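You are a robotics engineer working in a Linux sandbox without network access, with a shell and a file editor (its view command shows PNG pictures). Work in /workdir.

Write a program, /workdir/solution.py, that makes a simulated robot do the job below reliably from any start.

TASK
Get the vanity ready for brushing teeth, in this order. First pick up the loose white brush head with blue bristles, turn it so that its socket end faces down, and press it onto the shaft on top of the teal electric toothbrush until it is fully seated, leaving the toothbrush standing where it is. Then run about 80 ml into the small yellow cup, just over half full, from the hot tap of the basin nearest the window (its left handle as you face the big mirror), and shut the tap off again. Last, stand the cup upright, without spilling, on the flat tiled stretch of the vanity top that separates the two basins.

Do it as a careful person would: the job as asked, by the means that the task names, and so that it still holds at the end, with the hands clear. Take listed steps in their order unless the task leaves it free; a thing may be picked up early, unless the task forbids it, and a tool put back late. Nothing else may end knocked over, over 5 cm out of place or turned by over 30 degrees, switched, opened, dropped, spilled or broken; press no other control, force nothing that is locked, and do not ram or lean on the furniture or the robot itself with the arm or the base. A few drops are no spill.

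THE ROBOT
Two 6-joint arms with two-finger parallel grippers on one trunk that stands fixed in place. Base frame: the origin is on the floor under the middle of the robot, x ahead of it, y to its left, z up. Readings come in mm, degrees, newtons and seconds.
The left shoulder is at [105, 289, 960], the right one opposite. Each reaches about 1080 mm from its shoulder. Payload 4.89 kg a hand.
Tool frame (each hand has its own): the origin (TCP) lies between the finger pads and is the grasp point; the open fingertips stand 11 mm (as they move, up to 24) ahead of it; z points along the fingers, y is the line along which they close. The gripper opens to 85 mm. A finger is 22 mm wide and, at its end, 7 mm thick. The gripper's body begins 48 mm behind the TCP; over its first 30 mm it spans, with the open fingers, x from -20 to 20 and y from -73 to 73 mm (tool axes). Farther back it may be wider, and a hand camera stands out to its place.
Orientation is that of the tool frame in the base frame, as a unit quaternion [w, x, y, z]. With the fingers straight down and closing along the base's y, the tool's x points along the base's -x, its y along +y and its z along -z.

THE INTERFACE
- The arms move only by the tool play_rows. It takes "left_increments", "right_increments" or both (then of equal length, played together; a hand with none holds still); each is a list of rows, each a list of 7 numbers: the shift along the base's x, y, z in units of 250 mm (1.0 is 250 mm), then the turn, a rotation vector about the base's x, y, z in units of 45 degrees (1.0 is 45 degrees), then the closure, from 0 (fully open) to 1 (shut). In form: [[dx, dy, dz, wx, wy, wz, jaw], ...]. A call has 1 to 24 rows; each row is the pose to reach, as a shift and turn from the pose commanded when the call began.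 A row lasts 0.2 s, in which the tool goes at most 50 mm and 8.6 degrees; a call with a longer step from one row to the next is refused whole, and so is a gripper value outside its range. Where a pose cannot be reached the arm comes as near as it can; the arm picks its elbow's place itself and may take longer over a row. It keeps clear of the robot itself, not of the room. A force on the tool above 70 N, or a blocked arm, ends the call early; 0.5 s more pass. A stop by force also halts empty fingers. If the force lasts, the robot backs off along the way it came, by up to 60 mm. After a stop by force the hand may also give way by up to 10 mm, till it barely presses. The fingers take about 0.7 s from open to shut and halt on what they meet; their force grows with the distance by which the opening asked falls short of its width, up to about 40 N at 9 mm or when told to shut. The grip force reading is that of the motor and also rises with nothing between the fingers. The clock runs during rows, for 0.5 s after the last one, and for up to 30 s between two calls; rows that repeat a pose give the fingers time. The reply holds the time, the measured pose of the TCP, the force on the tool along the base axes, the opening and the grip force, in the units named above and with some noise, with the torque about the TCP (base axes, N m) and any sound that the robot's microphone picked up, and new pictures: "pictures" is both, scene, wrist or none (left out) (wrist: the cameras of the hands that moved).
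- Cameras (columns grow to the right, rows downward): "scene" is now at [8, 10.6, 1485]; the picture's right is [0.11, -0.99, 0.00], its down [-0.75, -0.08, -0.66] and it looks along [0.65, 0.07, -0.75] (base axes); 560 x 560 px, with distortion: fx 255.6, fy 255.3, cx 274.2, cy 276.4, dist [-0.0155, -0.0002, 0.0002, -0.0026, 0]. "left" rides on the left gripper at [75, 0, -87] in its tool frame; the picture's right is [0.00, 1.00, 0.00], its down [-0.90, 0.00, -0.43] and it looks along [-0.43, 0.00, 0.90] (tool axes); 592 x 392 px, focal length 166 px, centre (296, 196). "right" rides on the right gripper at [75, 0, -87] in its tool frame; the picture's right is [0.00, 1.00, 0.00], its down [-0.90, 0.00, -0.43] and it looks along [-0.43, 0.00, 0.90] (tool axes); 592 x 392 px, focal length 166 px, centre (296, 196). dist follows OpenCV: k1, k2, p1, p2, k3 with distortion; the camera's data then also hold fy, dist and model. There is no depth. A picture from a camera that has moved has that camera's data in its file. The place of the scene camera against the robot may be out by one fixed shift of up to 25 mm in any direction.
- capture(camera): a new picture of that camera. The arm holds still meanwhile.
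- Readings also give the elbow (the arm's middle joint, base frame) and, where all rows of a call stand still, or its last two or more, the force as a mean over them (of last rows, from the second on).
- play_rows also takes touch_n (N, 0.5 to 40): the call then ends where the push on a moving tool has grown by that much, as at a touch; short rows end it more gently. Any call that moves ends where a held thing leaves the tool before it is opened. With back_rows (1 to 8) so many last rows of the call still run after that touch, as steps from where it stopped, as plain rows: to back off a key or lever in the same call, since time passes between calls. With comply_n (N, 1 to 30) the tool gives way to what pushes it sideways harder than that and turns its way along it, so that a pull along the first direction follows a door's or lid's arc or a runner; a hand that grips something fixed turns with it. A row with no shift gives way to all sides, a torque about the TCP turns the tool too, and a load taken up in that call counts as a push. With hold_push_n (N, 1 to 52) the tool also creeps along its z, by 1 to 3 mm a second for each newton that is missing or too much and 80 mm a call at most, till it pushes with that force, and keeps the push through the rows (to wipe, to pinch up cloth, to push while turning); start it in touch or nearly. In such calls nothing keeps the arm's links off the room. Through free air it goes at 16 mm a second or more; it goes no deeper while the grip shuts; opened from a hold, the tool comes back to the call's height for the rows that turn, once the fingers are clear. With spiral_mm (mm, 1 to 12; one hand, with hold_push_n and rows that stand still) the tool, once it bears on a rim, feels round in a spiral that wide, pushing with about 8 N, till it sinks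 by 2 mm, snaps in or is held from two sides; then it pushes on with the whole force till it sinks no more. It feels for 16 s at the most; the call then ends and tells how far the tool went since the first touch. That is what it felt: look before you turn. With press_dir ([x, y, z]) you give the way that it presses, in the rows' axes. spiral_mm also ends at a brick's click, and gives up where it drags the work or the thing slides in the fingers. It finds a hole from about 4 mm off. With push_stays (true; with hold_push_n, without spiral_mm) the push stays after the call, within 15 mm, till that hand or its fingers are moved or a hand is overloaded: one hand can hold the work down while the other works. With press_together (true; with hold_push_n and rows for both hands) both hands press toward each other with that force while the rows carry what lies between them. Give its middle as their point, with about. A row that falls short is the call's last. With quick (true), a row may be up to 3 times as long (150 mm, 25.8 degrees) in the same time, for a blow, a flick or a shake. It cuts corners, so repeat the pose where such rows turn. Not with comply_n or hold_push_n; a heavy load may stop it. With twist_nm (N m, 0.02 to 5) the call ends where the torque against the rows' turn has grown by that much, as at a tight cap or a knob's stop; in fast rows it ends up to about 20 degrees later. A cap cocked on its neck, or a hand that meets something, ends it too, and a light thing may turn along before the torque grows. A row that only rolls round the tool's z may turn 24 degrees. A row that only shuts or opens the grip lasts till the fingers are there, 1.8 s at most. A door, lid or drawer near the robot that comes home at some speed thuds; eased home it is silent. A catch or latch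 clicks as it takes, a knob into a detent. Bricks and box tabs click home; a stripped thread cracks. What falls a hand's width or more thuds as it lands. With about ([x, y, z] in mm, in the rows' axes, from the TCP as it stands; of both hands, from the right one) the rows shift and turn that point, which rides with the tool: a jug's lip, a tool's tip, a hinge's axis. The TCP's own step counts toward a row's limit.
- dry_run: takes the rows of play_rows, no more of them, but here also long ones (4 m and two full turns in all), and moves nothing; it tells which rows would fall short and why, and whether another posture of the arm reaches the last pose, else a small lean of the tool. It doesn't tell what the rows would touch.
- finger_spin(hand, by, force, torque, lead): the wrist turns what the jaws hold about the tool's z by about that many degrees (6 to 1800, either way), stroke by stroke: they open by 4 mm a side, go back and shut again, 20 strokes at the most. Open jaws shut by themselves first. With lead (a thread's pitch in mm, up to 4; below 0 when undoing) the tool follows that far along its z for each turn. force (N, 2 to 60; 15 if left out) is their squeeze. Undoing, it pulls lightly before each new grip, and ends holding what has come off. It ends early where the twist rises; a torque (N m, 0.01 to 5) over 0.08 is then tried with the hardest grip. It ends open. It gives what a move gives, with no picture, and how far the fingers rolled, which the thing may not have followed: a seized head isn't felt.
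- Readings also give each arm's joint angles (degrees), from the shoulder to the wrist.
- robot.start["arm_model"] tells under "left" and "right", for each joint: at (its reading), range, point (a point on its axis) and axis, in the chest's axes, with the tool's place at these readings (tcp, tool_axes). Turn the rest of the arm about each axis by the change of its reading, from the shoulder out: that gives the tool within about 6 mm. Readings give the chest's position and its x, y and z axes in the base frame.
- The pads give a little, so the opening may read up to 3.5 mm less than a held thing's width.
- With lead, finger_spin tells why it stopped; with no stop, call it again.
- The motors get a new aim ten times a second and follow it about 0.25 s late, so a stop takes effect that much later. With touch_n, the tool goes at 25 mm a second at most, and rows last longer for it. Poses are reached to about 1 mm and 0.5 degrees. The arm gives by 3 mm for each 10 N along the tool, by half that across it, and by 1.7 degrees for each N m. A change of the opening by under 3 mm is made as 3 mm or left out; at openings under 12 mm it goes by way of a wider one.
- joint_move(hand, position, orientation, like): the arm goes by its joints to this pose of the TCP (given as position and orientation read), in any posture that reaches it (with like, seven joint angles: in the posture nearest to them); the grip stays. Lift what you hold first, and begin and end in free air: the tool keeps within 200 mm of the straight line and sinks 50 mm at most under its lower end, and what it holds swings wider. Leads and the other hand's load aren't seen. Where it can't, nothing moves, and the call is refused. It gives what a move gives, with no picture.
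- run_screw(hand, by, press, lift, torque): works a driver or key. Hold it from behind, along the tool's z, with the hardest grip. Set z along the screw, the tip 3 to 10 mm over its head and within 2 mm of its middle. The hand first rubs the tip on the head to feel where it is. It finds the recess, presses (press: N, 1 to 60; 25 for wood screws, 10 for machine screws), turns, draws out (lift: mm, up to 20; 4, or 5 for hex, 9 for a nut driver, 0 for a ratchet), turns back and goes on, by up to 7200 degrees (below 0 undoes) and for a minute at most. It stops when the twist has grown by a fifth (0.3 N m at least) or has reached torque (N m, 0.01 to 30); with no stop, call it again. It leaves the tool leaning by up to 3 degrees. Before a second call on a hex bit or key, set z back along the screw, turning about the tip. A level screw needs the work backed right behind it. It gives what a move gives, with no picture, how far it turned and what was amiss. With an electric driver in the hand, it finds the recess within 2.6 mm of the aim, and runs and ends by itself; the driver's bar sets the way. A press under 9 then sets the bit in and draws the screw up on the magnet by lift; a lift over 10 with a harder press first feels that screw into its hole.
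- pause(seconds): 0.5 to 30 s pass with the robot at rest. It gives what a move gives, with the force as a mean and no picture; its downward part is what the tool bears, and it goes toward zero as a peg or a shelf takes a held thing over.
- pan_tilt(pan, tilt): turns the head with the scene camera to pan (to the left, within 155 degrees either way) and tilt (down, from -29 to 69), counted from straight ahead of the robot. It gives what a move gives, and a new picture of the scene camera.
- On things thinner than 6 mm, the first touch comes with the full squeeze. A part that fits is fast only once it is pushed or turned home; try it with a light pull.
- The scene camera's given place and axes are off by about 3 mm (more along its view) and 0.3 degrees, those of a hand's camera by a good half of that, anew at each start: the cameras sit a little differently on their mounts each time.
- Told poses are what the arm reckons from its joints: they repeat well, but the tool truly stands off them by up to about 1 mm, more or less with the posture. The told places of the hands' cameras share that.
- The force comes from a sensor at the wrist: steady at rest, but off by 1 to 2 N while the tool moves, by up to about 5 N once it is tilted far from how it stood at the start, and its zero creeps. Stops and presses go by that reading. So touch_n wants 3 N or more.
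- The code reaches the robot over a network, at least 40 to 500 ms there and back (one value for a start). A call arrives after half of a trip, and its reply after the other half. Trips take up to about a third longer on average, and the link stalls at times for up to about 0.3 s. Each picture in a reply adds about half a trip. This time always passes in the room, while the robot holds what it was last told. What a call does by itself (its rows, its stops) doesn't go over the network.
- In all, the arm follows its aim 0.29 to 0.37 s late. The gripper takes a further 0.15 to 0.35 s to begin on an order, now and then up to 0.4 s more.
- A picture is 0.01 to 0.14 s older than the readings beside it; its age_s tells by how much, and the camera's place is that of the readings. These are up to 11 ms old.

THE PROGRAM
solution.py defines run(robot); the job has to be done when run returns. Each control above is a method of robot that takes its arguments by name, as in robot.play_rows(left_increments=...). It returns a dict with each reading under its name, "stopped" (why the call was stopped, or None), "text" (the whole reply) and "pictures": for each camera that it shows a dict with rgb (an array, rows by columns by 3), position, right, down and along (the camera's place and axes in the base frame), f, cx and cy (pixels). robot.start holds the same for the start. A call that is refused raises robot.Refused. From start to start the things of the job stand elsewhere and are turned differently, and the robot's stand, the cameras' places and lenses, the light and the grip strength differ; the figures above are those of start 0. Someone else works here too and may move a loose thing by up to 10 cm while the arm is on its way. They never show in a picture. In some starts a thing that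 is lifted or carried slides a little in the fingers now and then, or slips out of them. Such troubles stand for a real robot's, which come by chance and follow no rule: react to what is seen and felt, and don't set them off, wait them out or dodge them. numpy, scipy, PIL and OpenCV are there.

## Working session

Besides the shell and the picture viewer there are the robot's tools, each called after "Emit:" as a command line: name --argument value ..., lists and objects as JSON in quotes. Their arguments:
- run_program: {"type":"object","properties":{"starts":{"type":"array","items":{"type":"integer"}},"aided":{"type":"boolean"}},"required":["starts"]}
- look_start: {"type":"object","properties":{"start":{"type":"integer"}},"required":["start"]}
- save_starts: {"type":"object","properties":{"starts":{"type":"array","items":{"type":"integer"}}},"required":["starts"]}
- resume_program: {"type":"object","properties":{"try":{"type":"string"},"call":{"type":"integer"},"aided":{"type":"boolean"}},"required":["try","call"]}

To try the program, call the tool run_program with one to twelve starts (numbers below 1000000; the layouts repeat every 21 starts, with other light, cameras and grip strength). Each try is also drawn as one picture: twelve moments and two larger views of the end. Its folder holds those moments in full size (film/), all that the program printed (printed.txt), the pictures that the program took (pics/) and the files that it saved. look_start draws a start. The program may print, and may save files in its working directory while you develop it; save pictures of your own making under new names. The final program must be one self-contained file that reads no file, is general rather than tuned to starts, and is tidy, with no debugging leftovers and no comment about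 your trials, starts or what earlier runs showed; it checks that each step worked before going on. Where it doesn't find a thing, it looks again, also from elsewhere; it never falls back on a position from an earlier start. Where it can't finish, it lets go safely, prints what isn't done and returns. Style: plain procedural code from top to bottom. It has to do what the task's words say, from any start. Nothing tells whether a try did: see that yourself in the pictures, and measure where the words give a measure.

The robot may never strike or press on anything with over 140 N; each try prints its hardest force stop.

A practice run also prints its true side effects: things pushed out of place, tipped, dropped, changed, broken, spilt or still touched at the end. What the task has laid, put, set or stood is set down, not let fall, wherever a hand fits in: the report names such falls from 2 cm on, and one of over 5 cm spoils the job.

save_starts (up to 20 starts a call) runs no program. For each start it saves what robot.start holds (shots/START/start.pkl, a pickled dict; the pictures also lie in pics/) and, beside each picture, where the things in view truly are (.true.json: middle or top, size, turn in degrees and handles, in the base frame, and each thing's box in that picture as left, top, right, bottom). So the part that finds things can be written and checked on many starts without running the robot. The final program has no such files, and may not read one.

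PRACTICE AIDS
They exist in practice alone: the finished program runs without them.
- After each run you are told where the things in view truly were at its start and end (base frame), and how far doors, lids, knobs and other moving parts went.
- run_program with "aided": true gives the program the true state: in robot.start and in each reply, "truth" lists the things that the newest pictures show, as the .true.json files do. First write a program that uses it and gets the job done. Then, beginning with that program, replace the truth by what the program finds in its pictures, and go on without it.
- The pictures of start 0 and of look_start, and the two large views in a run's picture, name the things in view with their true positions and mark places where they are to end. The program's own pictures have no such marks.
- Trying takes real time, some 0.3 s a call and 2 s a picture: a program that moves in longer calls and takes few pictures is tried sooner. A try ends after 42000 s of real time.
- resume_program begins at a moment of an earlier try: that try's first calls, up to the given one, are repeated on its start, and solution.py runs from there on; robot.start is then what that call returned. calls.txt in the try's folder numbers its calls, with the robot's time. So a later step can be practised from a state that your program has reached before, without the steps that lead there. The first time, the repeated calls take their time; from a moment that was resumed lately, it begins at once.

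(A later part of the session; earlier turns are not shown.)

```bash
cd /workdir; cat src/d_steps.py
```

```text
# ---------------------------------------------------------------- looking about

def look(hand="left"):
    """Takes a picture with a hand's camera, and notes where it shows the toothbrush and the cup."""
    view = prepared(state["robot"].capture(camera=hand)["pictures"][hand])
    view["position"] -= state[hand]["camera_aside"] * measured(hand)[1][:, 1]
    view["found"] = {}
    if "vanity" in world:
        view["found"] = {"brush": see_brush(view), "cup": None if state["load_name"] == "cup" else see_cup(view)}
        world.update({name: place for name, place in view["found"].items() if place is not None})
    return view


def survey_vanity():
    """Finds the vanity and what stands on it, and centres the left camera by its fingers."""
    move("right", at_height(pose_of("right"), RIGHT_REST[2]))
    move("right", pose_at(RIGHT_REST))
    for place in FIRST_LOOKS:
        move("left", pose_at(place), opening=FULL_OPENING)
        views = [look()]
        frame = see_vanity(views[0])
        if frame is not None:
            break
    else:
        raise Trouble("the basin was not found")
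    world["vanity"] = frame
    asides = [fingers_aside(views[0], "left")]
    for place, heading, pitch in STRETCH_LOOKS[:2]:
        move("left", vanity_pose(place, heading, pitch))
        views.append(look())
        asides.append(fingers_aside(views[-1], "left"))
    log('fingers', asides)  # DEBUG
    state["left"]["camera_aside"] = np.median([aside for aside in asides if aside is not None] or [0.0])
    world["clutter"] = see_clutter(views)


def search(name, see, hand="left"):
    """Looks for a thing from one place after another."""
    looks = [vanity_pose(*spot) for spot in STRETCH_LOOKS]
    last = world.get(name)
    if last is not None:
        looks[:2] = sorted(looks[:2], key=lambda pose: abs(pose[0] - last[0] + 20))
    for pose in looks:
        if clearance(hand, [pose], FULL_OPENING) > 0:
            travel(hand, pose, FULL_OPENING)
            found = see(look(hand))
            if found is not None:
                world[name] = found
                return found
    raise Trouble("the %s was not found" % name)


# ---------------------------------------------------------------- holding

def take_hold(name, opening, least, most, balls):
    set_fingers(opening)
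    log('   grip', name, width(), state['reply']['left_finger_force'])  # DEBUG
    if not least < width() < most:
        raise Trouble("the fingers did not close on the " + name)
    state.update(load_name=name, load=balls, load_width=width())


def holds(name):
    if state["load_name"] and abs(width() - state["load_width"]) > 5:
        state.update(load_name=None, load=None)
    return state["load_name"] == name


def let_go(opening):
    state.update(load_name=None, load=None)
    set_fingers(opening)


def persist(step, tries=5):
    """Does a step, and after trouble draws the left hand clear and does it again."""
    for left in reversed(range(tries)):
        try:
            return step()
        except Trouble as trouble:
            if not left:
                raise
            print("Trying again:", trouble)
            draw_clear()


def draw_clear():
    if not holds("cup") and (not holds("head") or state["seated"]):
        let_go(min(FULL_OPENING, width() + 30))
        move("left", backed_off(pose_of("left"), 40), step=10)
    move("left", shifted(pose_of("left"), 30 * UP), step=10, touch=10)


# ---------------------------------------------------------------- the brush head

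def head_grasp(lie, pitch):
    """The pose at which the shut fingertips would just meet the top, astride the lying head."""
    grip = np.r_[lie[:2], TOP + HEAD_RADIUS] + HEAD_GRIP * direction(lie[2])
    lean = np.radians(abs(pitch))
    reach = 24 - (HEAD_RADIUS - 11 * np.sin(lean)) / np.cos(lean)
    return pose_placing([0, 0, reach], grip, (lie[2] + 180) % 360 - 180, pitch)


def pick_head():
    """Takes the head off the top, and notes its socket in the tool frame and the pitch that stands it up."""
    lie = search("head", see_head)
    for _ in range(4):
        pitch = roomiest((-15, -20, -10, -26, -5), lambda pitch: clearance(
            "left", [shifted(head_grasp(lie, pitch), z * UP) for z in (100, 50, 0)], 40.0), 6.0)
        travel("left", shifted(head_grasp(lie, pitch), 100 * UP), 40.0)
        for height in (100, 35):
            move("left", shifted(head_grasp(lie, pitch), height * UP), step=20)
            before, lie = lie, see_head(look())
            if lie is None:
                raise Trouble("the head is no longer where it was")
            if np.linalg.norm((lie - before) * [1, 1, 0]) > 12:
                break
        else:
            break
    grasp = head_grasp(lie, pitch)
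    move("left", shifted(grasp, 22 * UP), step=10, opening=32.0)
    if not move("left", shifted(grasp, -5 * UP), step=2.5, touch=4) or pose_of("left")[2] > grasp[2] + 5:
        raise Trouble("the fingers did not meet the top beside the head")
    log('   touched', pose_of('left')[2] - grasp[2], measured('left')[0][2] - grasp[2])  # DEBUG
    move("left", shifted(pose_of("left"), 1.2 * UP))
    set_fingers(0.0)
    if width() > 16.5:   # a finger has caught the bristles
        set_fingers(32.0)
        move("left", shifted(pose_of("left"), -5 * direction(lie[2])))
    axes = measured("left")[1]
    socket = (np.r_[lie[:2], TOP + HEAD_RADIUS] - shifted(grasp, UP)[:3]) @ axes * [1, 0, 1]
    along = direction(lie[2]) @ axes
    take_hold("head", 0.0, 10.5, 16.5, np.array([[*(socket + t * along), 9] for t in range(7, 70, 14)]))
    state.update(socket=socket, upright=90 + pitch)
    move("left", shifted(pose_of("left"), 25 * UP), step=5)
    if not holds("head"):
        raise Trouble("the head did not come along")


def holding_head(place, heading):
    return pose_placing(state["socket"], place, heading, state["upright"])


def socket_place():
    position, axes = measured("left")
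    return position + axes @ state["socket"]


def watch_pose(foot, watch):
    return pose_placing(CAMERA_MOUNT, foot - 240 * direction(watch) + 275 * UP, watch, 50)


def showing_place(foot, sight):
    """Where the socket stands out against the teal body for the watching camera."""
    return foot - 45 * sight + 116 * UP


def plan_fitting(foot):
    """The headings of the holding and the watching hand."""
    def gap_of(headings):
        watcher, shown = watch_pose(foot, headings[1]), showing_place(foot, direction(headings[1]))
        tip = np.r_[foot[:2], SHAFT_TIP]
        poses = [holding_head(place, headings[0]) for place in (shown + 60 * UP, shown, tip, tip - 20 * UP)]
        return min(clearance("left", poses + [backed_off(poses[-1], 60)], 14.0, None, "brush", watcher),
                   clearance("right", [watcher], 0.0, other_pose=poses[1]))

    yaw = world["vanity"][2]
    options = [(yaw + heading, yaw + heading + apart) for apart in (90, 105, 75)
               for heading in (-45, -55, -35, -65, -25, -75, -15, -5)]
    return roomiest(options, gap_of, 15.0)


def watch_brush():
    """Sets the right camera on the toothbrush. Gives the holding hand's heading and the line of sight."""
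    for _ in range(4):
        foot = world["brush"]
        heading, watch = plan_fitting(foot)
        travel("right", watch_pose(foot, watch), 0.0)
        view = look("right")
        if view["found"]["brush"] is None:
            search_with_right_hand()
        elif np.linalg.norm(world["brush"] - foot) < 15:
            return heading, sight_line(view, world["brush"])[0]
    raise Trouble("the toothbrush does not stay in one place")


def sight_socket(foot, heading, sight):
    """Shows the held head to the right camera, sets the socket's place right and gives the toothbrush's."""
    ahead, guesses = direction(heading), [12, -24]
    travel("left", holding_head(showing_place(foot, sight) + 60 * UP, heading))
    for _ in range(9):
        move("left", holding_head(showing_place(foot, sight), heading), step=15)
        view = look("right")
        aside = brush_aside(view, foot, np.arange(25.0, 76.0))
        if aside is None:
            raise Trouble("the toothbrush is no longer where it was")
        sight, across = sight_line(view, foot)
        foot = foot + aside * across
        seen = head_before_brush(view, socket_place())
        log('   sight', round(aside, 2), seen)  # DEBUG
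        if seen is None and not guesses:
            break
        shift, lean, rise = seen or (guesses.pop(0), 0.0, None)
        state["socket"] += (ahead * shift / (ahead @ across) + (rise or 0.0) * UP) @ measured("left")[1]
        if rise is None or abs(rise) > 4:
            continue
        if abs(lean) > 2.5:
            state["upright"] += lean / (ahead @ across)
        elif abs((socket_place() - foot) @ across) < 1.2:
            return foot
    raise Trouble("the head does not show before the toothbrush")


def sight_shaft(foot, heading, sight):
    """Carries the head over the shaft, and sets the toothbrush's place right by the holding hand's camera."""
    move("left", shifted(pose_of("left"), (SHAFT_TIP + 8 - socket_place()[2]) * UP), step=15)
    move("left", holding_head([*foot[:2], SHAFT_TIP + 8], heading), step=15)
    view = look()
    aside = brush_aside(view, foot, np.arange(110.0, 146.0))
    log('   holder', aside, foot, state['socket'], state['upright'])  # DEBUG
    if aside is None:
        raise Trouble("the toothbrush is no longer where it was")
    return foot + sight * aside / (sight @ sight_line(view, foot)[1])


def borne():
    return state["reply"]["left_force"][2]


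def press_down(force, most_travel):
    """Goes down in small steps till the force is reached or the head has snapped home; tells whether so."""
    for _ in range(int(most_travel / 2.5)):
        seated = state["seated"]
        move("left", shifted(pose_of("left"), -2.5 * UP))
        log('   push', measured('left')[0][2], state['reply']['left_force'], [l for l in state['reply']['text'].split('\n') if 'heard' in l])  # DEBUG
        state["seated"] = seated or "snap" in state["reply"]["text"]
        if seated or borne() > force:
            return True
    return state["seated"]


def ease_off():
    move("left", at_height(pose_of("left"), measured("left")[0][2]), step=5)


def push_on(foot, heading):
    """Lowers the socket over the shaft, feeling round the aim if it meets the rim, and pushes it down."""
    ring = [direction(heading + angle) for angle in (0, 180, 90, -90, 45, -135, 135, -45)]
    for offset in [0 * UP] + [1.3 * way for way in ring]:
        move("left", shifted(pose_of("left"), (SHAFT_TIP + 6 - socket_place()[2]) * UP), step=5)
        steer(state["socket"], foot + offset)
        free = borne()
        move("left", shifted(pose_of("left"), -14 * UP), step=1.5, touch=3.5)
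        log('   poke', offset, socket_place() - foot - (SHAFT_TIP - TOP) * UP, free, state['reply']['left_force'])  # DEBUG
        if socket_place()[2] > SHAFT_TIP - 3:
            continue
        if not press_down(free + 10, 13):
            break
        log('   depth', SHAFT_TIP - socket_place()[2])  # DEBUG
        if state["seated"] or 7 < SHAFT_TIP - socket_place()[2] < SHAFT_LENGTH:
            if not state["seated"]:
                press_down(free + 34, 20)
            ease_off()
            return
    raise Trouble("the socket did not find the shaft")


def press_from_above(foot, heading):
    """Presses the head that sits on the shaft home with the side of the shut fingers."""
    side = np.array([11.0, 0.0, 6.0])
    home = pose_placing(side, [*foot[:2], SEATED_TOP], heading, 80)
    over = shifted(home, 25 * UP)
    travel("left", backed_off(over, 50), 0.0)
    move("left", over, step=15)
    steer(side, foot)
    free = borne()
    state["head_on"] = move("left", shifted(pose_of("left"), -32 * UP), step=2, touch=4)
    log('   top at', pose_of('left')[2] - home[2], measured('left')[0][2] - home[2])  # DEBUG
    if state["head_on"]:
        press_down(free + 50, 40)
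        ease_off()
        log('   proud', pose_of('left')[2] - home[2])  # DEBUG
    move("left", over, step=8)
    move("left", backed_off(over, 60), step=20)
    if not state["seated"]:
        raise Trouble("the head does not go home" if state["head_on"] else "the head is not on the shaft")


def fit_head():
    if world.get("brush") is None:
        search("brush", see_brush)
    if not holds("head") and not state["head_on"]:
        pick_head()
    heading, sight = watch_brush()
    foot = world["brush"]
    if holds("head"):
        state["head_on"] = False
        foot = sight_shaft(sight_socket(foot, heading, sight), heading, sight)
        state["head_on"] = True
        push_on(foot, heading)
        let_go(45.0)
        move("left", backed_off(pose_of("left"), 60), step=15)
    if not state["seated"]:
        press_from_above(foot, heading)
    if look("right")["found"]["brush"] is None:
        raise Trouble("the toothbrush is not seen standing")
    travel("right", pose_at(RIGHT_REST), FULL_OPENING)


def search_with_right_hand():
    """Finds the toothbrush again while the left hand is full."""
    for y, heading in ((-560, 30), (-620, 0), (-480, 60)):
        pose = vanity_pose([-100, y, 1270], heading, 20)
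        if clearance("right", [pose], FULL_OPENING) > 10:
            travel("right", pose, FULL_OPENING)
            if look("right")["found"]["brush"] is not None:
                return
    raise Trouble("the toothbrush was not found")


# ---------------------------------------------------------------- the tap

def lever_grasp(angle):
    grip = np.r_[HOT_PIVOT, LEVER_Z + 5] + turn(UP, angle) @ [-2.0, 45.0, 0.0]
    return vanity_pose(grip, angle, 20, 90)


def read_lever():
    """How far the hot lever stands open. While it is untouched, the look sets the vanity's frame right."""
    for place in FAUCET_LOOKS:
        travel("left", vanity_pose(place, 0, 20), FULL_OPENING)
        view = look()
        if "lever_zero" not in world:
            frame = see_faucet(view)
            if frame is None:
                continue
            world["vanity"] = frame
        angle = see_lever(view)
        if angle is not None:
            return angle - world.setdefault("lever_zero", np.clip(angle, -3, 3))
    raise Trouble("the hot lever was not found")


def turn_lever(start, goal):
    """Turns the hot lever, allowing for how far it has lagged behind the hand. Gives its new angle."""
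    def aloft(angle, back, up):
        return shifted(lever_grasp(angle), up * UP - back * direction(world["vanity"][2]))

    start, goal = start + state["lever_lag"], goal + state["lever_lag"]
    travel("left", aloft(start, 40, 120), 60.0)
    move("left", aloft(start, 15, 45))
    move("left", lever_grasp(start), step=12)
    set_fingers(34.0)
    log('   lever grip', start, goal, width(), state['reply']['left_force'])  # DEBUG
    if not 35 < width() < 46:
        raise Trouble("the fingers did not close on the hot lever")
    state["tap_open"] = True
    play("left", [lever_grasp(angle) for angle in np.linspace(start, goal, 2 + int(abs(goal - start) / 3))[1:]])
    log('   turned', state['reply']['left_force'], state['reply']['left_moment'])  # DEBUG
    set_fingers(60.0)
    move("left", aloft(goal, 15, 45), step=20)
    move("left", aloft(goal, 50, 130))
    angle = read_lever()
    state["lever_lag"] = np.clip(goal - angle, -8, 8)
    return angle


def open_tap():
    angle = read_lever()
    for _ in range(4):
        if -2.5 < angle - state["trickle"] < 3.5:
            return
        angle = turn_lever(angle, state["trickle"])
    raise Trouble("the hot tap does not open as far as it should")


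def shut_tap():
    angle = read_lever()
    for _ in range(3):
        angle = turn_lever(angle, -4.0)
        if angle < 2:
            state["tap_open"] = False
            return
    raise Trouble("the hot tap does not shut")


# ---------------------------------------------------------------- the cup

def cup_grasp(foot, heading):
    return pose_at(foot + CUP_HEIGHT * UP, heading, CUP_PITCH)


def cup_balls():
    down = -UP @ tool_axes(cup_grasp(np.zeros(3), 0))
    return np.array([[*(16 * down), 34], [*(46 * down), 27]])


def room_at_cup(foot, heading):
    """The gap round the open hand at a cup that stands here, and on its way to and from it."""
    grasp = cup_grasp(foot, heading)
    return min(clearance("left", [backed_off(grasp, back) for back in (90, 45, 0)], FULL_OPENING, None, "cup"),
               clearance("left", [shifted(grasp, z * UP) for z in (0, 30)], 66.0, cup_balls(), "cup"))


def cup_headings():
    return world["vanity"][2] + np.array([-20, -35, -5, -50, 10, -65, -80, 25, -95, 40, -110, 55, 70])


def pick_cup(foot):
    for _ in range(4):
        heading = roomiest(cup_headings(), lambda heading: room_at_cup(foot, heading))
        travel("left", backed_off(cup_grasp(foot, heading), 90), FULL_OPENING)
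        for back in (90, 35):
            move("left", backed_off(cup_grasp(foot, heading), back), step=20)
            before, foot = foot, look()["found"]["cup"]
            if foot is None:
                foot = search("cup", see_cup)
                break
            if np.linalg.norm(foot - before) > 12:
                break
        else:
            break
    else:
        raise Trouble("the cup does not stay in one place")
    move("left", backed_off(cup_grasp(foot, heading), 30))
    if move("left", cup_grasp(foot, heading), step=4, touch=5):
        raise Trouble("a finger met the cup")
    take_hold("cup", 50.0, 60, 69, cup_balls())
    world["cup"] = None
    move("left", shifted(pose_of("left"), 12 * UP), step=4)


def stand_cup(places):
    """Sets the held cup down on the first of these places that has room, and makes sure that it stands."""
    options = [(from_vanity([*place, TOP]), heading) for place in places for heading in cup_headings()]
    foot, heading = roomiest(options, lambda option: room_at_cup(*option))
    grasp = cup_grasp(foot, heading)
    travel("left", shifted(grasp, 15 * UP), step=22)
    if not move("left", shifted(grasp, -15 * UP), step=2.5, touch=4):
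        raise Trouble("the cup did not meet the top")
    log('   set down', pose_of('left')[2] - grasp[2])  # DEBUG
    let_go(FULL_OPENING)
    move("left", backed_off(pose_of("left"), 30), step=8)
    move("left", backed_off(grasp, 90), step=25)
    world["cup"] = foot
    seen = look()["found"]["cup"]
    if seen is None or np.linalg.norm(seen - foot) > 20:
        raise Trouble("the cup is not seen standing where it was set down")


def clock():
    return state["reply"]["time"]


def weigh_stream(amount):
    """Waits with the cup in the stream till it has gained about so many ml. Gives the flow in ml a second."""
    began, times, weights = clock() - 0.6, [], []
    while True:
        wait(1.0)
        times.append(clock() - began)
        weights.append(-state["reply"]["left_mean force"][2] * 1000 / 9.81)
        flow = np.polyfit(times, weights, 1)[0] if len(times) > 3 else None
        log('   t', round(times[-1], 1), round(weights[-1], 1), flow)  # DEBUG
        if flow is not None and (flow * (times[-1] + 1) > amount or times[-1] > 12 and flow < 1.2):
            return flow


def catch_water():
    """Holds the cup in the stream, at last in short dips, till it is full enough. Gives what it holds."""
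    under = vanity_pose([SPOUT_PROFILE[0][0] - 16, SPOUT_Y, 940], 0, CUP_PITCH)
    beside = vanity_pose([SPOUT_PROFILE[0][0] - 66, SPOUT_Y, 940], 0, CUP_PITCH)
    travel("left", at_height(beside, TOP + CUP_HEIGHT + 55), step=25)
    move("left", beside, step=20)
    volume = water_in_cup(look())
    if volume is None and not state.get("flow"):
        move("left", under, step=15)
        state["flow"] = weigh_stream(60)
        move("left", beside, step=15)
    for _ in range(16):
        wait(1.0)
        volume = water_in_cup(look())
        log('volume', volume, 'flow', state['flow'])  # DEBUG
        if state["flow"] < 1.2 or (volume or 0) > WANTED_ML - 3:
            break
        seconds = (14 if volume is None else 0.9 * (WANTED_ML - volume)) / state["flow"]
        stay = [under] * int(np.clip((seconds - 0.5) / 0.2, 0, 16))
        play("left", between(beside, under, 13) + stay + between(under, beside, 13))
    move("left", at_height(beside, TOP + CUP_HEIGHT + 55), step=15)
    return volume or 0.0


def fill_cup():
    if not holds("cup"):
        open_tap()
        pick_cup(world["cup"] if world.get("cup") is not None else search("cup", see_cup))
    state["volume"] = catch_water()
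    stand_cup(PARKING_PLACES)
    if state["volume"] < WANTED_ML - 10:
        state.update(trickle=state["trickle"] + 4, flow=None)
        raise Trouble("too little water comes into the cup")
    print("The cup holds about %.0f ml." % state["volume"])


def place_cup():
    if not holds("cup"):
        pick_cup(world["cup"] if world.get("cup") is not None else search("cup", see_cup))
    stand_cup(GOAL_PLACES)


# ---------------------------------------------------------------- the job

def run(robot):
    begin(robot)
    undone = ["fitting the brush head", "filling the cup", "standing the cup between the basins"]
    try:
        survey_vanity()
        persist(fit_head)
        undone.pop(0)
        search("cup", see_cup)
        persist(fill_cup)
        persist(shut_tap)
        undone.pop(0)
        persist(place_cup)
        undone.pop(0)
        travel("left", vanity_pose(*STRETCH_LOOKS[0]))
    except (Trouble, robot.Refused) as trouble:
        print("Stopped:", trouble)
    print("Not done: " + ", ".join(undone) if undone else "Done.")
```

```bash
cd /workdir; ls; ls dev; ls tries 2>/dev/null | tail -30; cat dev/dbg.sh; cat dev/t2.py; cat build.py
```

```text
build.py
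dev
pics
runs
shots
solution.py
src
start0
tab.py
data.py
dbg.sh
e1.py
e2.py
e3.py
e4.py
e5.py
e6.py
e7.py
e8.py
e9.py
geo.py
kin.py
lib0.py
mont.py
t1.py
t2.py
t3.py
t4.py
t5.py
#!/bin/bash
# usage: dbg.sh run start [pattern]
grep -E "${3:-.}" /workdir/runs/$1_start$2/debug.txt | grep -v "steer\|room\|  teal\|  yellow" | sed 's/np.float64//g; s/stopped in row.*asked; the commanded pose[^[]*//' | sed -E 's/([0-9]\.[0-9]{2})[0-9]+/\1/g' | cut -c1-170
import sys,json,numpy as np
sys.path.insert(0,'/workdir')
from PIL import Image
import solution as S
S.log=lambda *a: print(*a)
def load(p):
    d=json.load(open(p+'.json')); d['rgb']=np.array(Image.open(p+'.png').convert('RGB')); return S.prepared(d)
if __name__=='__main__':
    foot=np.array([577.0,114.2,913])
    for n in (31,33,44,46,48,55):
        v=load('runs/015_start1/pics/%03d_right'%n)
        a=S.brush_aside(v,foot,np.arange(60.,125.))
        print(n,a,S.head_before_brush(v,foot-38*S.sight_line(v,foot)[0]+127*S.UP))
    foot=np.array([689.7,92.6,913])
    for n in (32,34,133):
        v=load('runs/015_start0/pics/%03d_right'%n)
        a=S.brush_aside(v,foot,np.arange(60.,125.))
        print(n,a,S.head_before_brush(v,foot-38*S.sight_line(v,foot)[0]+127*S.UP))
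import sys,re
s=''.join(open(f'/workdir/src/{n}.py').read() for n in ('a_base','b_move','c_vision','d_steps'))
if len(sys.argv)>1 and sys.argv[1]=='final':
    s=''.join(l for l in s.splitlines(True) if '# DEBUG' not in l)
else:
    s+='''

np.set_printoptions(precision=1, suppress=True, linewidth=200)
def log(*a):
    with open('debug.txt', 'a') as f: print(state['reply']['time'], *a, file=f)
'''
    for extra in sys.argv[1:]: s+=open(extra).read()
open('/workdir/solution.py','w').write(s)
compile(s,'solution.py','exec')
```

```bash
cd /workdir; ls runs | tail -30; ls runs/019_start6; cat runs/019_start6/printed.txt; cat runs/019_start6/calls.txt | cut -c1-200 | tail -120 | head -130
```

```text
014_start4
014_start5
014_start6
014_start8
015_start0
015_start1
016_start10
016_start11
016_start14
016_start2
016_start21
016_start3
016_start4
016_start5
016_start8
016_start9
017_start14
018_start14
019_start10
019_start12
019_start13
019_start15
019_start16
019_start17
019_start21
019_start3
019_start4
019_start5
019_start6
019_start7
calls.txt
debug.txt
film
film.png
pics
printed.txt
solution.py
Trying again: stopped in row 10 (left hand): the held thing left the tool; the commanded pose is now the measured one
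Trying again: stopped in row 6 (left hand): the held thing left the tool; the commanded pose is now the measured one
Trying again: the cup does not stay in one place
Trying again: the cup does not stay in one place
Stopped: the cup does not stay in one place
Not done: filling the cup, standing the cup between the basins
66 109.9 s play_rows
67 112.3 s play_rows
68 113.5 s play_rows
69 116.3 s play_rows
70 117.7 s play_rows
71 119.2 s play_rows
72 122.7 s play_rows
73 122.8 s capture
74 126.2 s play_rows
75 127.2 s play_rows
76 127.3 s capture
77 128.8 s play_rows
78 129.0 s capture
79 130.2 s play_rows
80 132.6 s play_rows
81 135.2 s play_rows
82 136.6 s play_rows
83 139.2 s play_rows
84 141.5 s play_rows
85 143.1 s play_rows
86 145.1 s play_rows
87 147.6 s play_rows
88 147.7 s capture
89 151.4 s play_rows
90 152.6 s play_rows
91 154.2 s play_rows
92 156.8 s play_rows
93 157.8 s play_rows
94 160.8 s play_rows
95 162.4 s play_rows
96 163.8 s play_rows
97 167.4 s play_rows
98 167.6 s capture
99 171.3 s play_rows
100 173.2 s play_rows
101 173.4 s capture
102 174.9 s play_rows
103 175.1 s capture
104 176.3 s play_rows
105 178.7 s play_rows
106 181.1 s play_rows
107 182.5 s play_rows
108 184.4 s play_rows
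109 186.8 s play_rows
110 188.6 s play_rows
111 190.6 s play_rows
112 193.0 s play_rows
113 193.2 s capture
114 196.7 s play_rows
115 196.8 s capture
116 199.5 s play_rows
117 200.5 s play_rows
118 200.7 s capture
119 202.7 s play_rows
120 202.9 s capture
121 205.2 s play_rows
122 206.2 s play_rows
123 206.3 s capture
124 208.4 s play_rows
125 208.5 s capture
126 211.0 s play_rows
127 212.0 s play_rows
128 212.1 s capture
129 214.1 s play_rows
130 214.4 s capture
131 216.6 s play_rows
132 217.6 s play_rows
133 217.7 s capture
134 219.8 s play_rows
135 219.9 s capture
136 222.1 s play_rows
137 223.9 s play_rows
138 225.9 s play_rows
139 229.0 s play_rows
140 229.1 s capture
141 232.6 s play_rows
142 233.6 s play_rows
143 233.9 s capture
144 235.9 s play_rows
145 236.0 s capture
146 238.3 s play_rows
147 239.3 s play_rows
148 239.4 s capture
149 241.5 s play_rows
150 241.7 s capture
151 244.0 s play_rows
152 245.0 s play_rows
153 245.2 s capture
154 247.3 s play_rows
155 247.4 s capture
156 249.7 s play_rows
157 250.7 s play_rows
158 250.9 s capture
159 252.9 s play_rows
160 253.1 s capture
161 255.2 s play_rows
162 257.0 s play_rows
163 259.0 s play_rows
164 262.2 s play_rows
165 262.4 s capture
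166 265.4 s play_rows
167 266.4 s play_rows
168 266.5 s capture
169 268.5 s play_rows
170 268.7 s capture
171 271.0 s play_rows
172 272.0 s play_rows
173 272.1 s capture
174 274.3 s play_rows
175 274.4 s capture
176 276.8 s play_rows
177 277.8 s play_rows
178 277.9 s capture
179 279.9 s play_rows
180 280.1 s capture
181 282.4 s play_rows
182 283.4 s play_rows
183 283.7 s capture
184 285.7 s play_rows
185 285.9 s capture
```

```bash
cd /workdir; for s in 6 13 14 7 15; do echo == $s; dev/dbg.sh 019 $s "stop|grip|set down|volume" | grep -v "poke" | tail -22; done 2>&1 | cut -c1-200
```

```text
== 6
30.2 stop left [629.5 238.9 938.3] [-0.8, -0.5, 2.8]
35.6    grip head 14.0 22.6
60.6 stop left [ 524.8  100.6 1124.3] [-0.7, 0.9, 1.3]
92.9    lever grip 0.0 10.0 39.6 [-13.4, -1.0, 0.8]
112.3    lever grip 10.0 13.0 40.4 [-4.0, -1.2, 0.3]
135.2    grip cup 63.6 22.9
139.2 stop left stopped in row 10 (left hand): the held thing left the tool; the commanded pose is now the measured one [ 813.8  295.1 1055.3] [0.8, -0.3, -0.1]
156.8    lever grip 12.5 15.0 40.8 [-5.1, -0.6, 0.9]
181.1    grip cup 65.6 22.9
184.4 stop left stopped in row 6 (left hand): the held thing left the tool; the commanded pose is now the measured one [ 861.4  273.8 1055.4] [-0.7, 0.5, -0.1]
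== 13
38.5 stop left [576.5 189.  938.2] [-1.1, 0.2, 1.3]
44.5    grip head 14.0 41.2
80.0 stop left [ 555.    99.  1125.4] [0.9, 0.7, 3.3]
97.0 stop left [ 555.5   98.6 1125.4] [1.2, -0.2, 4.0]
105.0 stop left [ 553.7  100.7 1125.5] [1.3, 0.2, 3.4]
122.6 stop left [ 555.3  101.3 1121.2] [0.5, 0.4, 2.9]
160.3    lever grip 0.0 10.0 39.8 [0.9, -0.8, 0.3]
187.2    grip cup 64.4 40.5
190.5 stop left stopped in row 5 (left hand): the held thing left the tool; the commanded pose is now the measured one [ 782.3  135.5 1054.8] [1.1, -0.9, 0.6]
== 14
grep: /workdir/runs/019_start14/debug.txt: No such file or directory
== 7
28.4 stop left [625.  188.9 938.1] [-0.5, 0.1, 2.0]
33.8    grip head 14.0 35.7
43.2 stop left stopped in row 15 (left hand): the held thing left the tool; the commanded pose is now the measured one [ 583.1  116.1 1174.8] [2.1, 0.3, -1.6]
== 15
27.9 stop left [628.4 188.7 938.1] [-0.6, -0.3, 1.2]
33.7    grip head 14.0 44.7
43.2 stop left stopped in row 11 (left hand): the held thing left the tool; the commanded pose is now the measured one [ 680.7   48.8 1062. ] [1.6, 0.6, 0.2]
```

View /workdir/runs/019_start6/film.png

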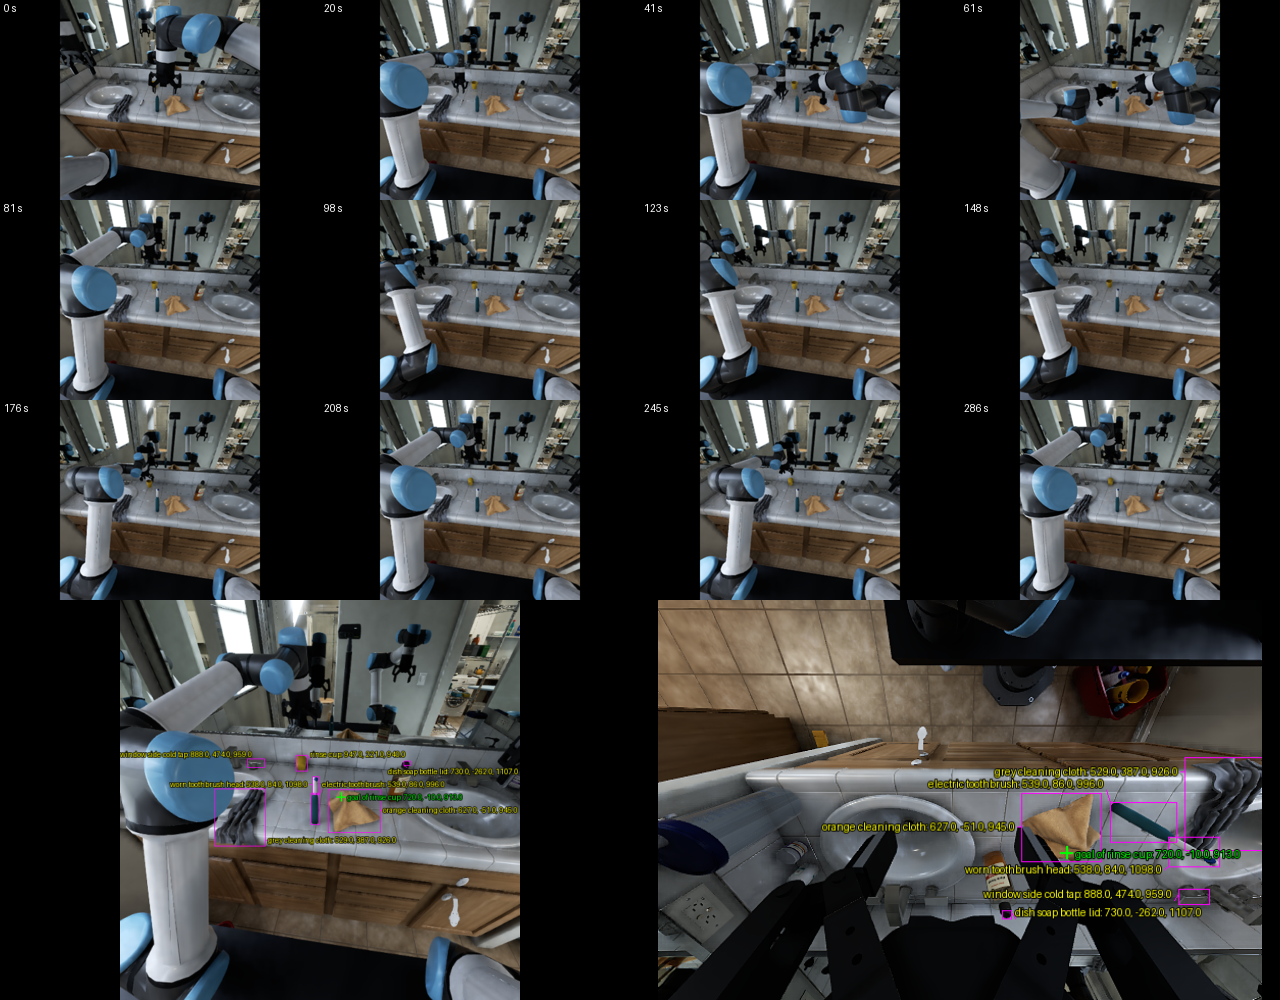

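```bash
cd /workdir; ls runs/019_start6/pics | grep png | tr '\n' ' '; echo; ls runs/019_start13/pics | grep png | tr '\n' ' '; echo; ls runs/019_start7/pics | grep png | tr '\n' ' '; echo; ls runs/019_start15/pics | grep png | tr '\n' ' '; cat dev/mont.py; tail -30 runs/019_start7/debug.txt; tail -20 runs/019_start3/debug.txt
```

```text
000_left.png 000_right.png 000_scene.png 005_left.png 008_left.png 010_left.png 012_left.png 016_left.png 018_left.png 029_right.png 031_right.png 035_right.png 037_right.png 041_left.png 059_right.png 063_left.png 065_left.png 078_left.png 091_left.png 094_left.png 096_left.png 109_left.png 121_left.png 124_left.png 126_left.png 138_left.png 141_left.png 144_left.png 146_left.png 149_left.png 152_left.png 155_left.png 157_left.png 160_left.png 163_left.png 168_left.png 172_left.png 174_left.png 177_left.png 179_left.png 183_left.png 185_left.png 188_left.png 190_left.png 196_left.png 199_left.png 201_left.png 204_left.png 207_left.png 210_left.png 212_left.png 215_left.png 217_left.png 
000_left.png 000_right.png 000_scene.png 005_left.png 008_left.png 010_left.png 012_left.png 015_left.png 017_left.png 021_left.png 023_left.png 034_right.png 038_right.png 040_right.png 044_left.png 114_right.png 118_left.png 120_left.png 132_left.png 136_left.png 138_left.png 150_left.png 152_left.png 154_left.png 158_left.png 160_left.png 162_left.png 165_left.png 167_left.png 170_left.png 173_left.png 175_left.png 177_left.png 181_left.png 183_left.png 185_left.png 191_left.png 194_left.png 196_left.png 198_left.png 202_left.png 204_left.png 206_left.png 209_left.png 211_left.png 214_left.png 217_left.png 219_left.png 221_left.png 227_left.png 230_left.png 232_left.png 235_left.png 238_left.png 240_left.png 242_left.png 245_left.png 247_left.png 250_left.png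 253_left.png 255_left.png 257_left.png 263_left.png 266_left.png 268_left.png 270_left.png 273_left.png 275_left.png 278_left.png 281_left.png 283_left.png 285_left.png 288_left.png 290_left.png 292_left.png 
000_left.png 000_right.png 000_scene.png 005_left.png 008_left.png 010_left.png 012_left.png 016_left.png 018_left.png 029_right.png 037_left.png 039_left.png 046_left.png 052_left.png 058_left.png 
000_left.png 000_right.png 000_scene.png 005_left.png 008_left.png 010_left.png 012_left.png 016_left.png 018_left.png 029_right.png 037_left.png 039_left.png 046_left.png 052_left.png 058_left.png import sys,glob
from PIL import Image
def mont(files,out,cols=2,sc=1.5,crop=None):
    ims=[Image.open(f).convert('RGB') for f in files]
    if crop: ims=[i.crop(crop) for i in ims]
    ims=[i.resize((int(i.width*sc),int(i.height*sc)),Image.BICUBIC) for i in ims]
    w=max(i.width for i in ims);h=max(i.height for i in ims)
    M=Image.new('RGB',(w*cols,h*((len(ims)+cols-1)//cols)))
    for k,i in enumerate(ims): M.paste(i,((k%cols)*w,(k//cols)*h))
    M.save(out)
if __name__=='__main__':
    out,cols,sc=sys.argv[1],int(sys.argv[2]),float(sys.argv[3]); a=sys.argv[4:]; crop=None
    if a[0].startswith('crop='): crop=tuple(map(int,a[0][5:].split(','))); a=a[1:]
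    mont(a,out,cols,sc,crop)
51.2    teal [594.4  81.7] 0.85
51.2    yellow [732.4 228.3] 0.95
51.2 head [515.  356.1 176.8] 0.85 67 -10 -0.49
51.2 head [444.9 357.9   3.5] 0.72 64 6 -0.47
51.2 head [569.2 374.8 173.4] 0.83 64 -1 -0.48
51.2 head [556.6 346.9   0. ] 0.71 63 13 -0.76
51.2 head [ 668.4  327.4 -168.2] 0.68 66 9 -0.61
51.2 head [607.8 351.2  -1. ] 0.71 62 10 -0.56
51.2 head [628.2 317.3 176.6] 0.7 65 10 -0.56
51.2 head [544.5 322.2 177.2] 0.85 66 7 -0.4
51.2    room 20
54.2    teal [1470.    77.6] 0.61
54.2    yellow [731.3 227.9] 0.98
54.2 head [734.9 148.6 137.8] 0.91 66 -9 0.2
54.2    room -30.2
60.5    room 20
61.8    teal [1467.3   76.9] 0.62
61.8    yellow [730.5 227.6] 0.97
61.8 head [734.6 148.5 137.9] 0.91 66 -9 0.21
61.8    room -30.2
68.0    room 20
69.1    teal [1488.6   75.9] 0.59
69.1    yellow [730.9 227.7] 0.98
69.1 head [734.6 148.8 137.8] 0.92 66 -9 0.21
69.1    room -30.2
75.3    room 20
76.5    teal [1467.4   77.9] 0.61
76.5    yellow [730.9 227.6] 0.97
76.5 head [734.7 148.8 137.9] 0.91 66 -9 0.2
76.5    room -30.2
57.7    steer [ 0.1 -0.6 -0. ]
58.7    steer [ 0.1 -0.5 -0. ]
59.6    steer [-0.1  0.5 -0. ]
60.6    steer [-0.   0.5 -0. ]
61.5    steer [ 0.2 -0.3 -0. ]
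64.2 stop left stopped in row 10 (left hand): the force on the tool changed by as much as was asked; the commanded pose now lies on the row's line, as far along as t [ 473.4  225.  1123.8] [3.6, 1.9, -3.3]
64.2    poke [0. 0. 0.] [-0.2  0.7 -5.3] -2.6 [3.6, 1.9, -3.3]
65.1    push 1123.7 [3.4, 1.7, 3.4] []
66.1    push 1122.5 [2.9, 1.6, 6.8] []
67.0    push 1118.8 [3.4, 2.0, 3.9] []
68.0    push 1117.9 [3.4, 2.2, 8.7] []
68.0    depth 10.918387179457568
68.9    push 1117.2 [2.8, 2.8, 14.1] []
69.8    push 1116.2 [3.5, 3.6, 18.9] []
71.0    push 1112.3 [3.9, 1.2, 13.4] ['heard: snap']
71.9    push 1111.8 [5.1, 2.6, 22.6] []
77.4    teal [486.8 209.9] 0.9
77.4    yellow [711.9  82.3] 0.96
77.4    room 20
80.8    room 20
```

```bash
cd /workdir; python dev/mont.py /tmp/m1.png 2 1.3 runs/019_start6/pics/{138,141,144,146}_left.png runs/019_start13/pics/{150,152}_left.png
```

```text
(no output)
```

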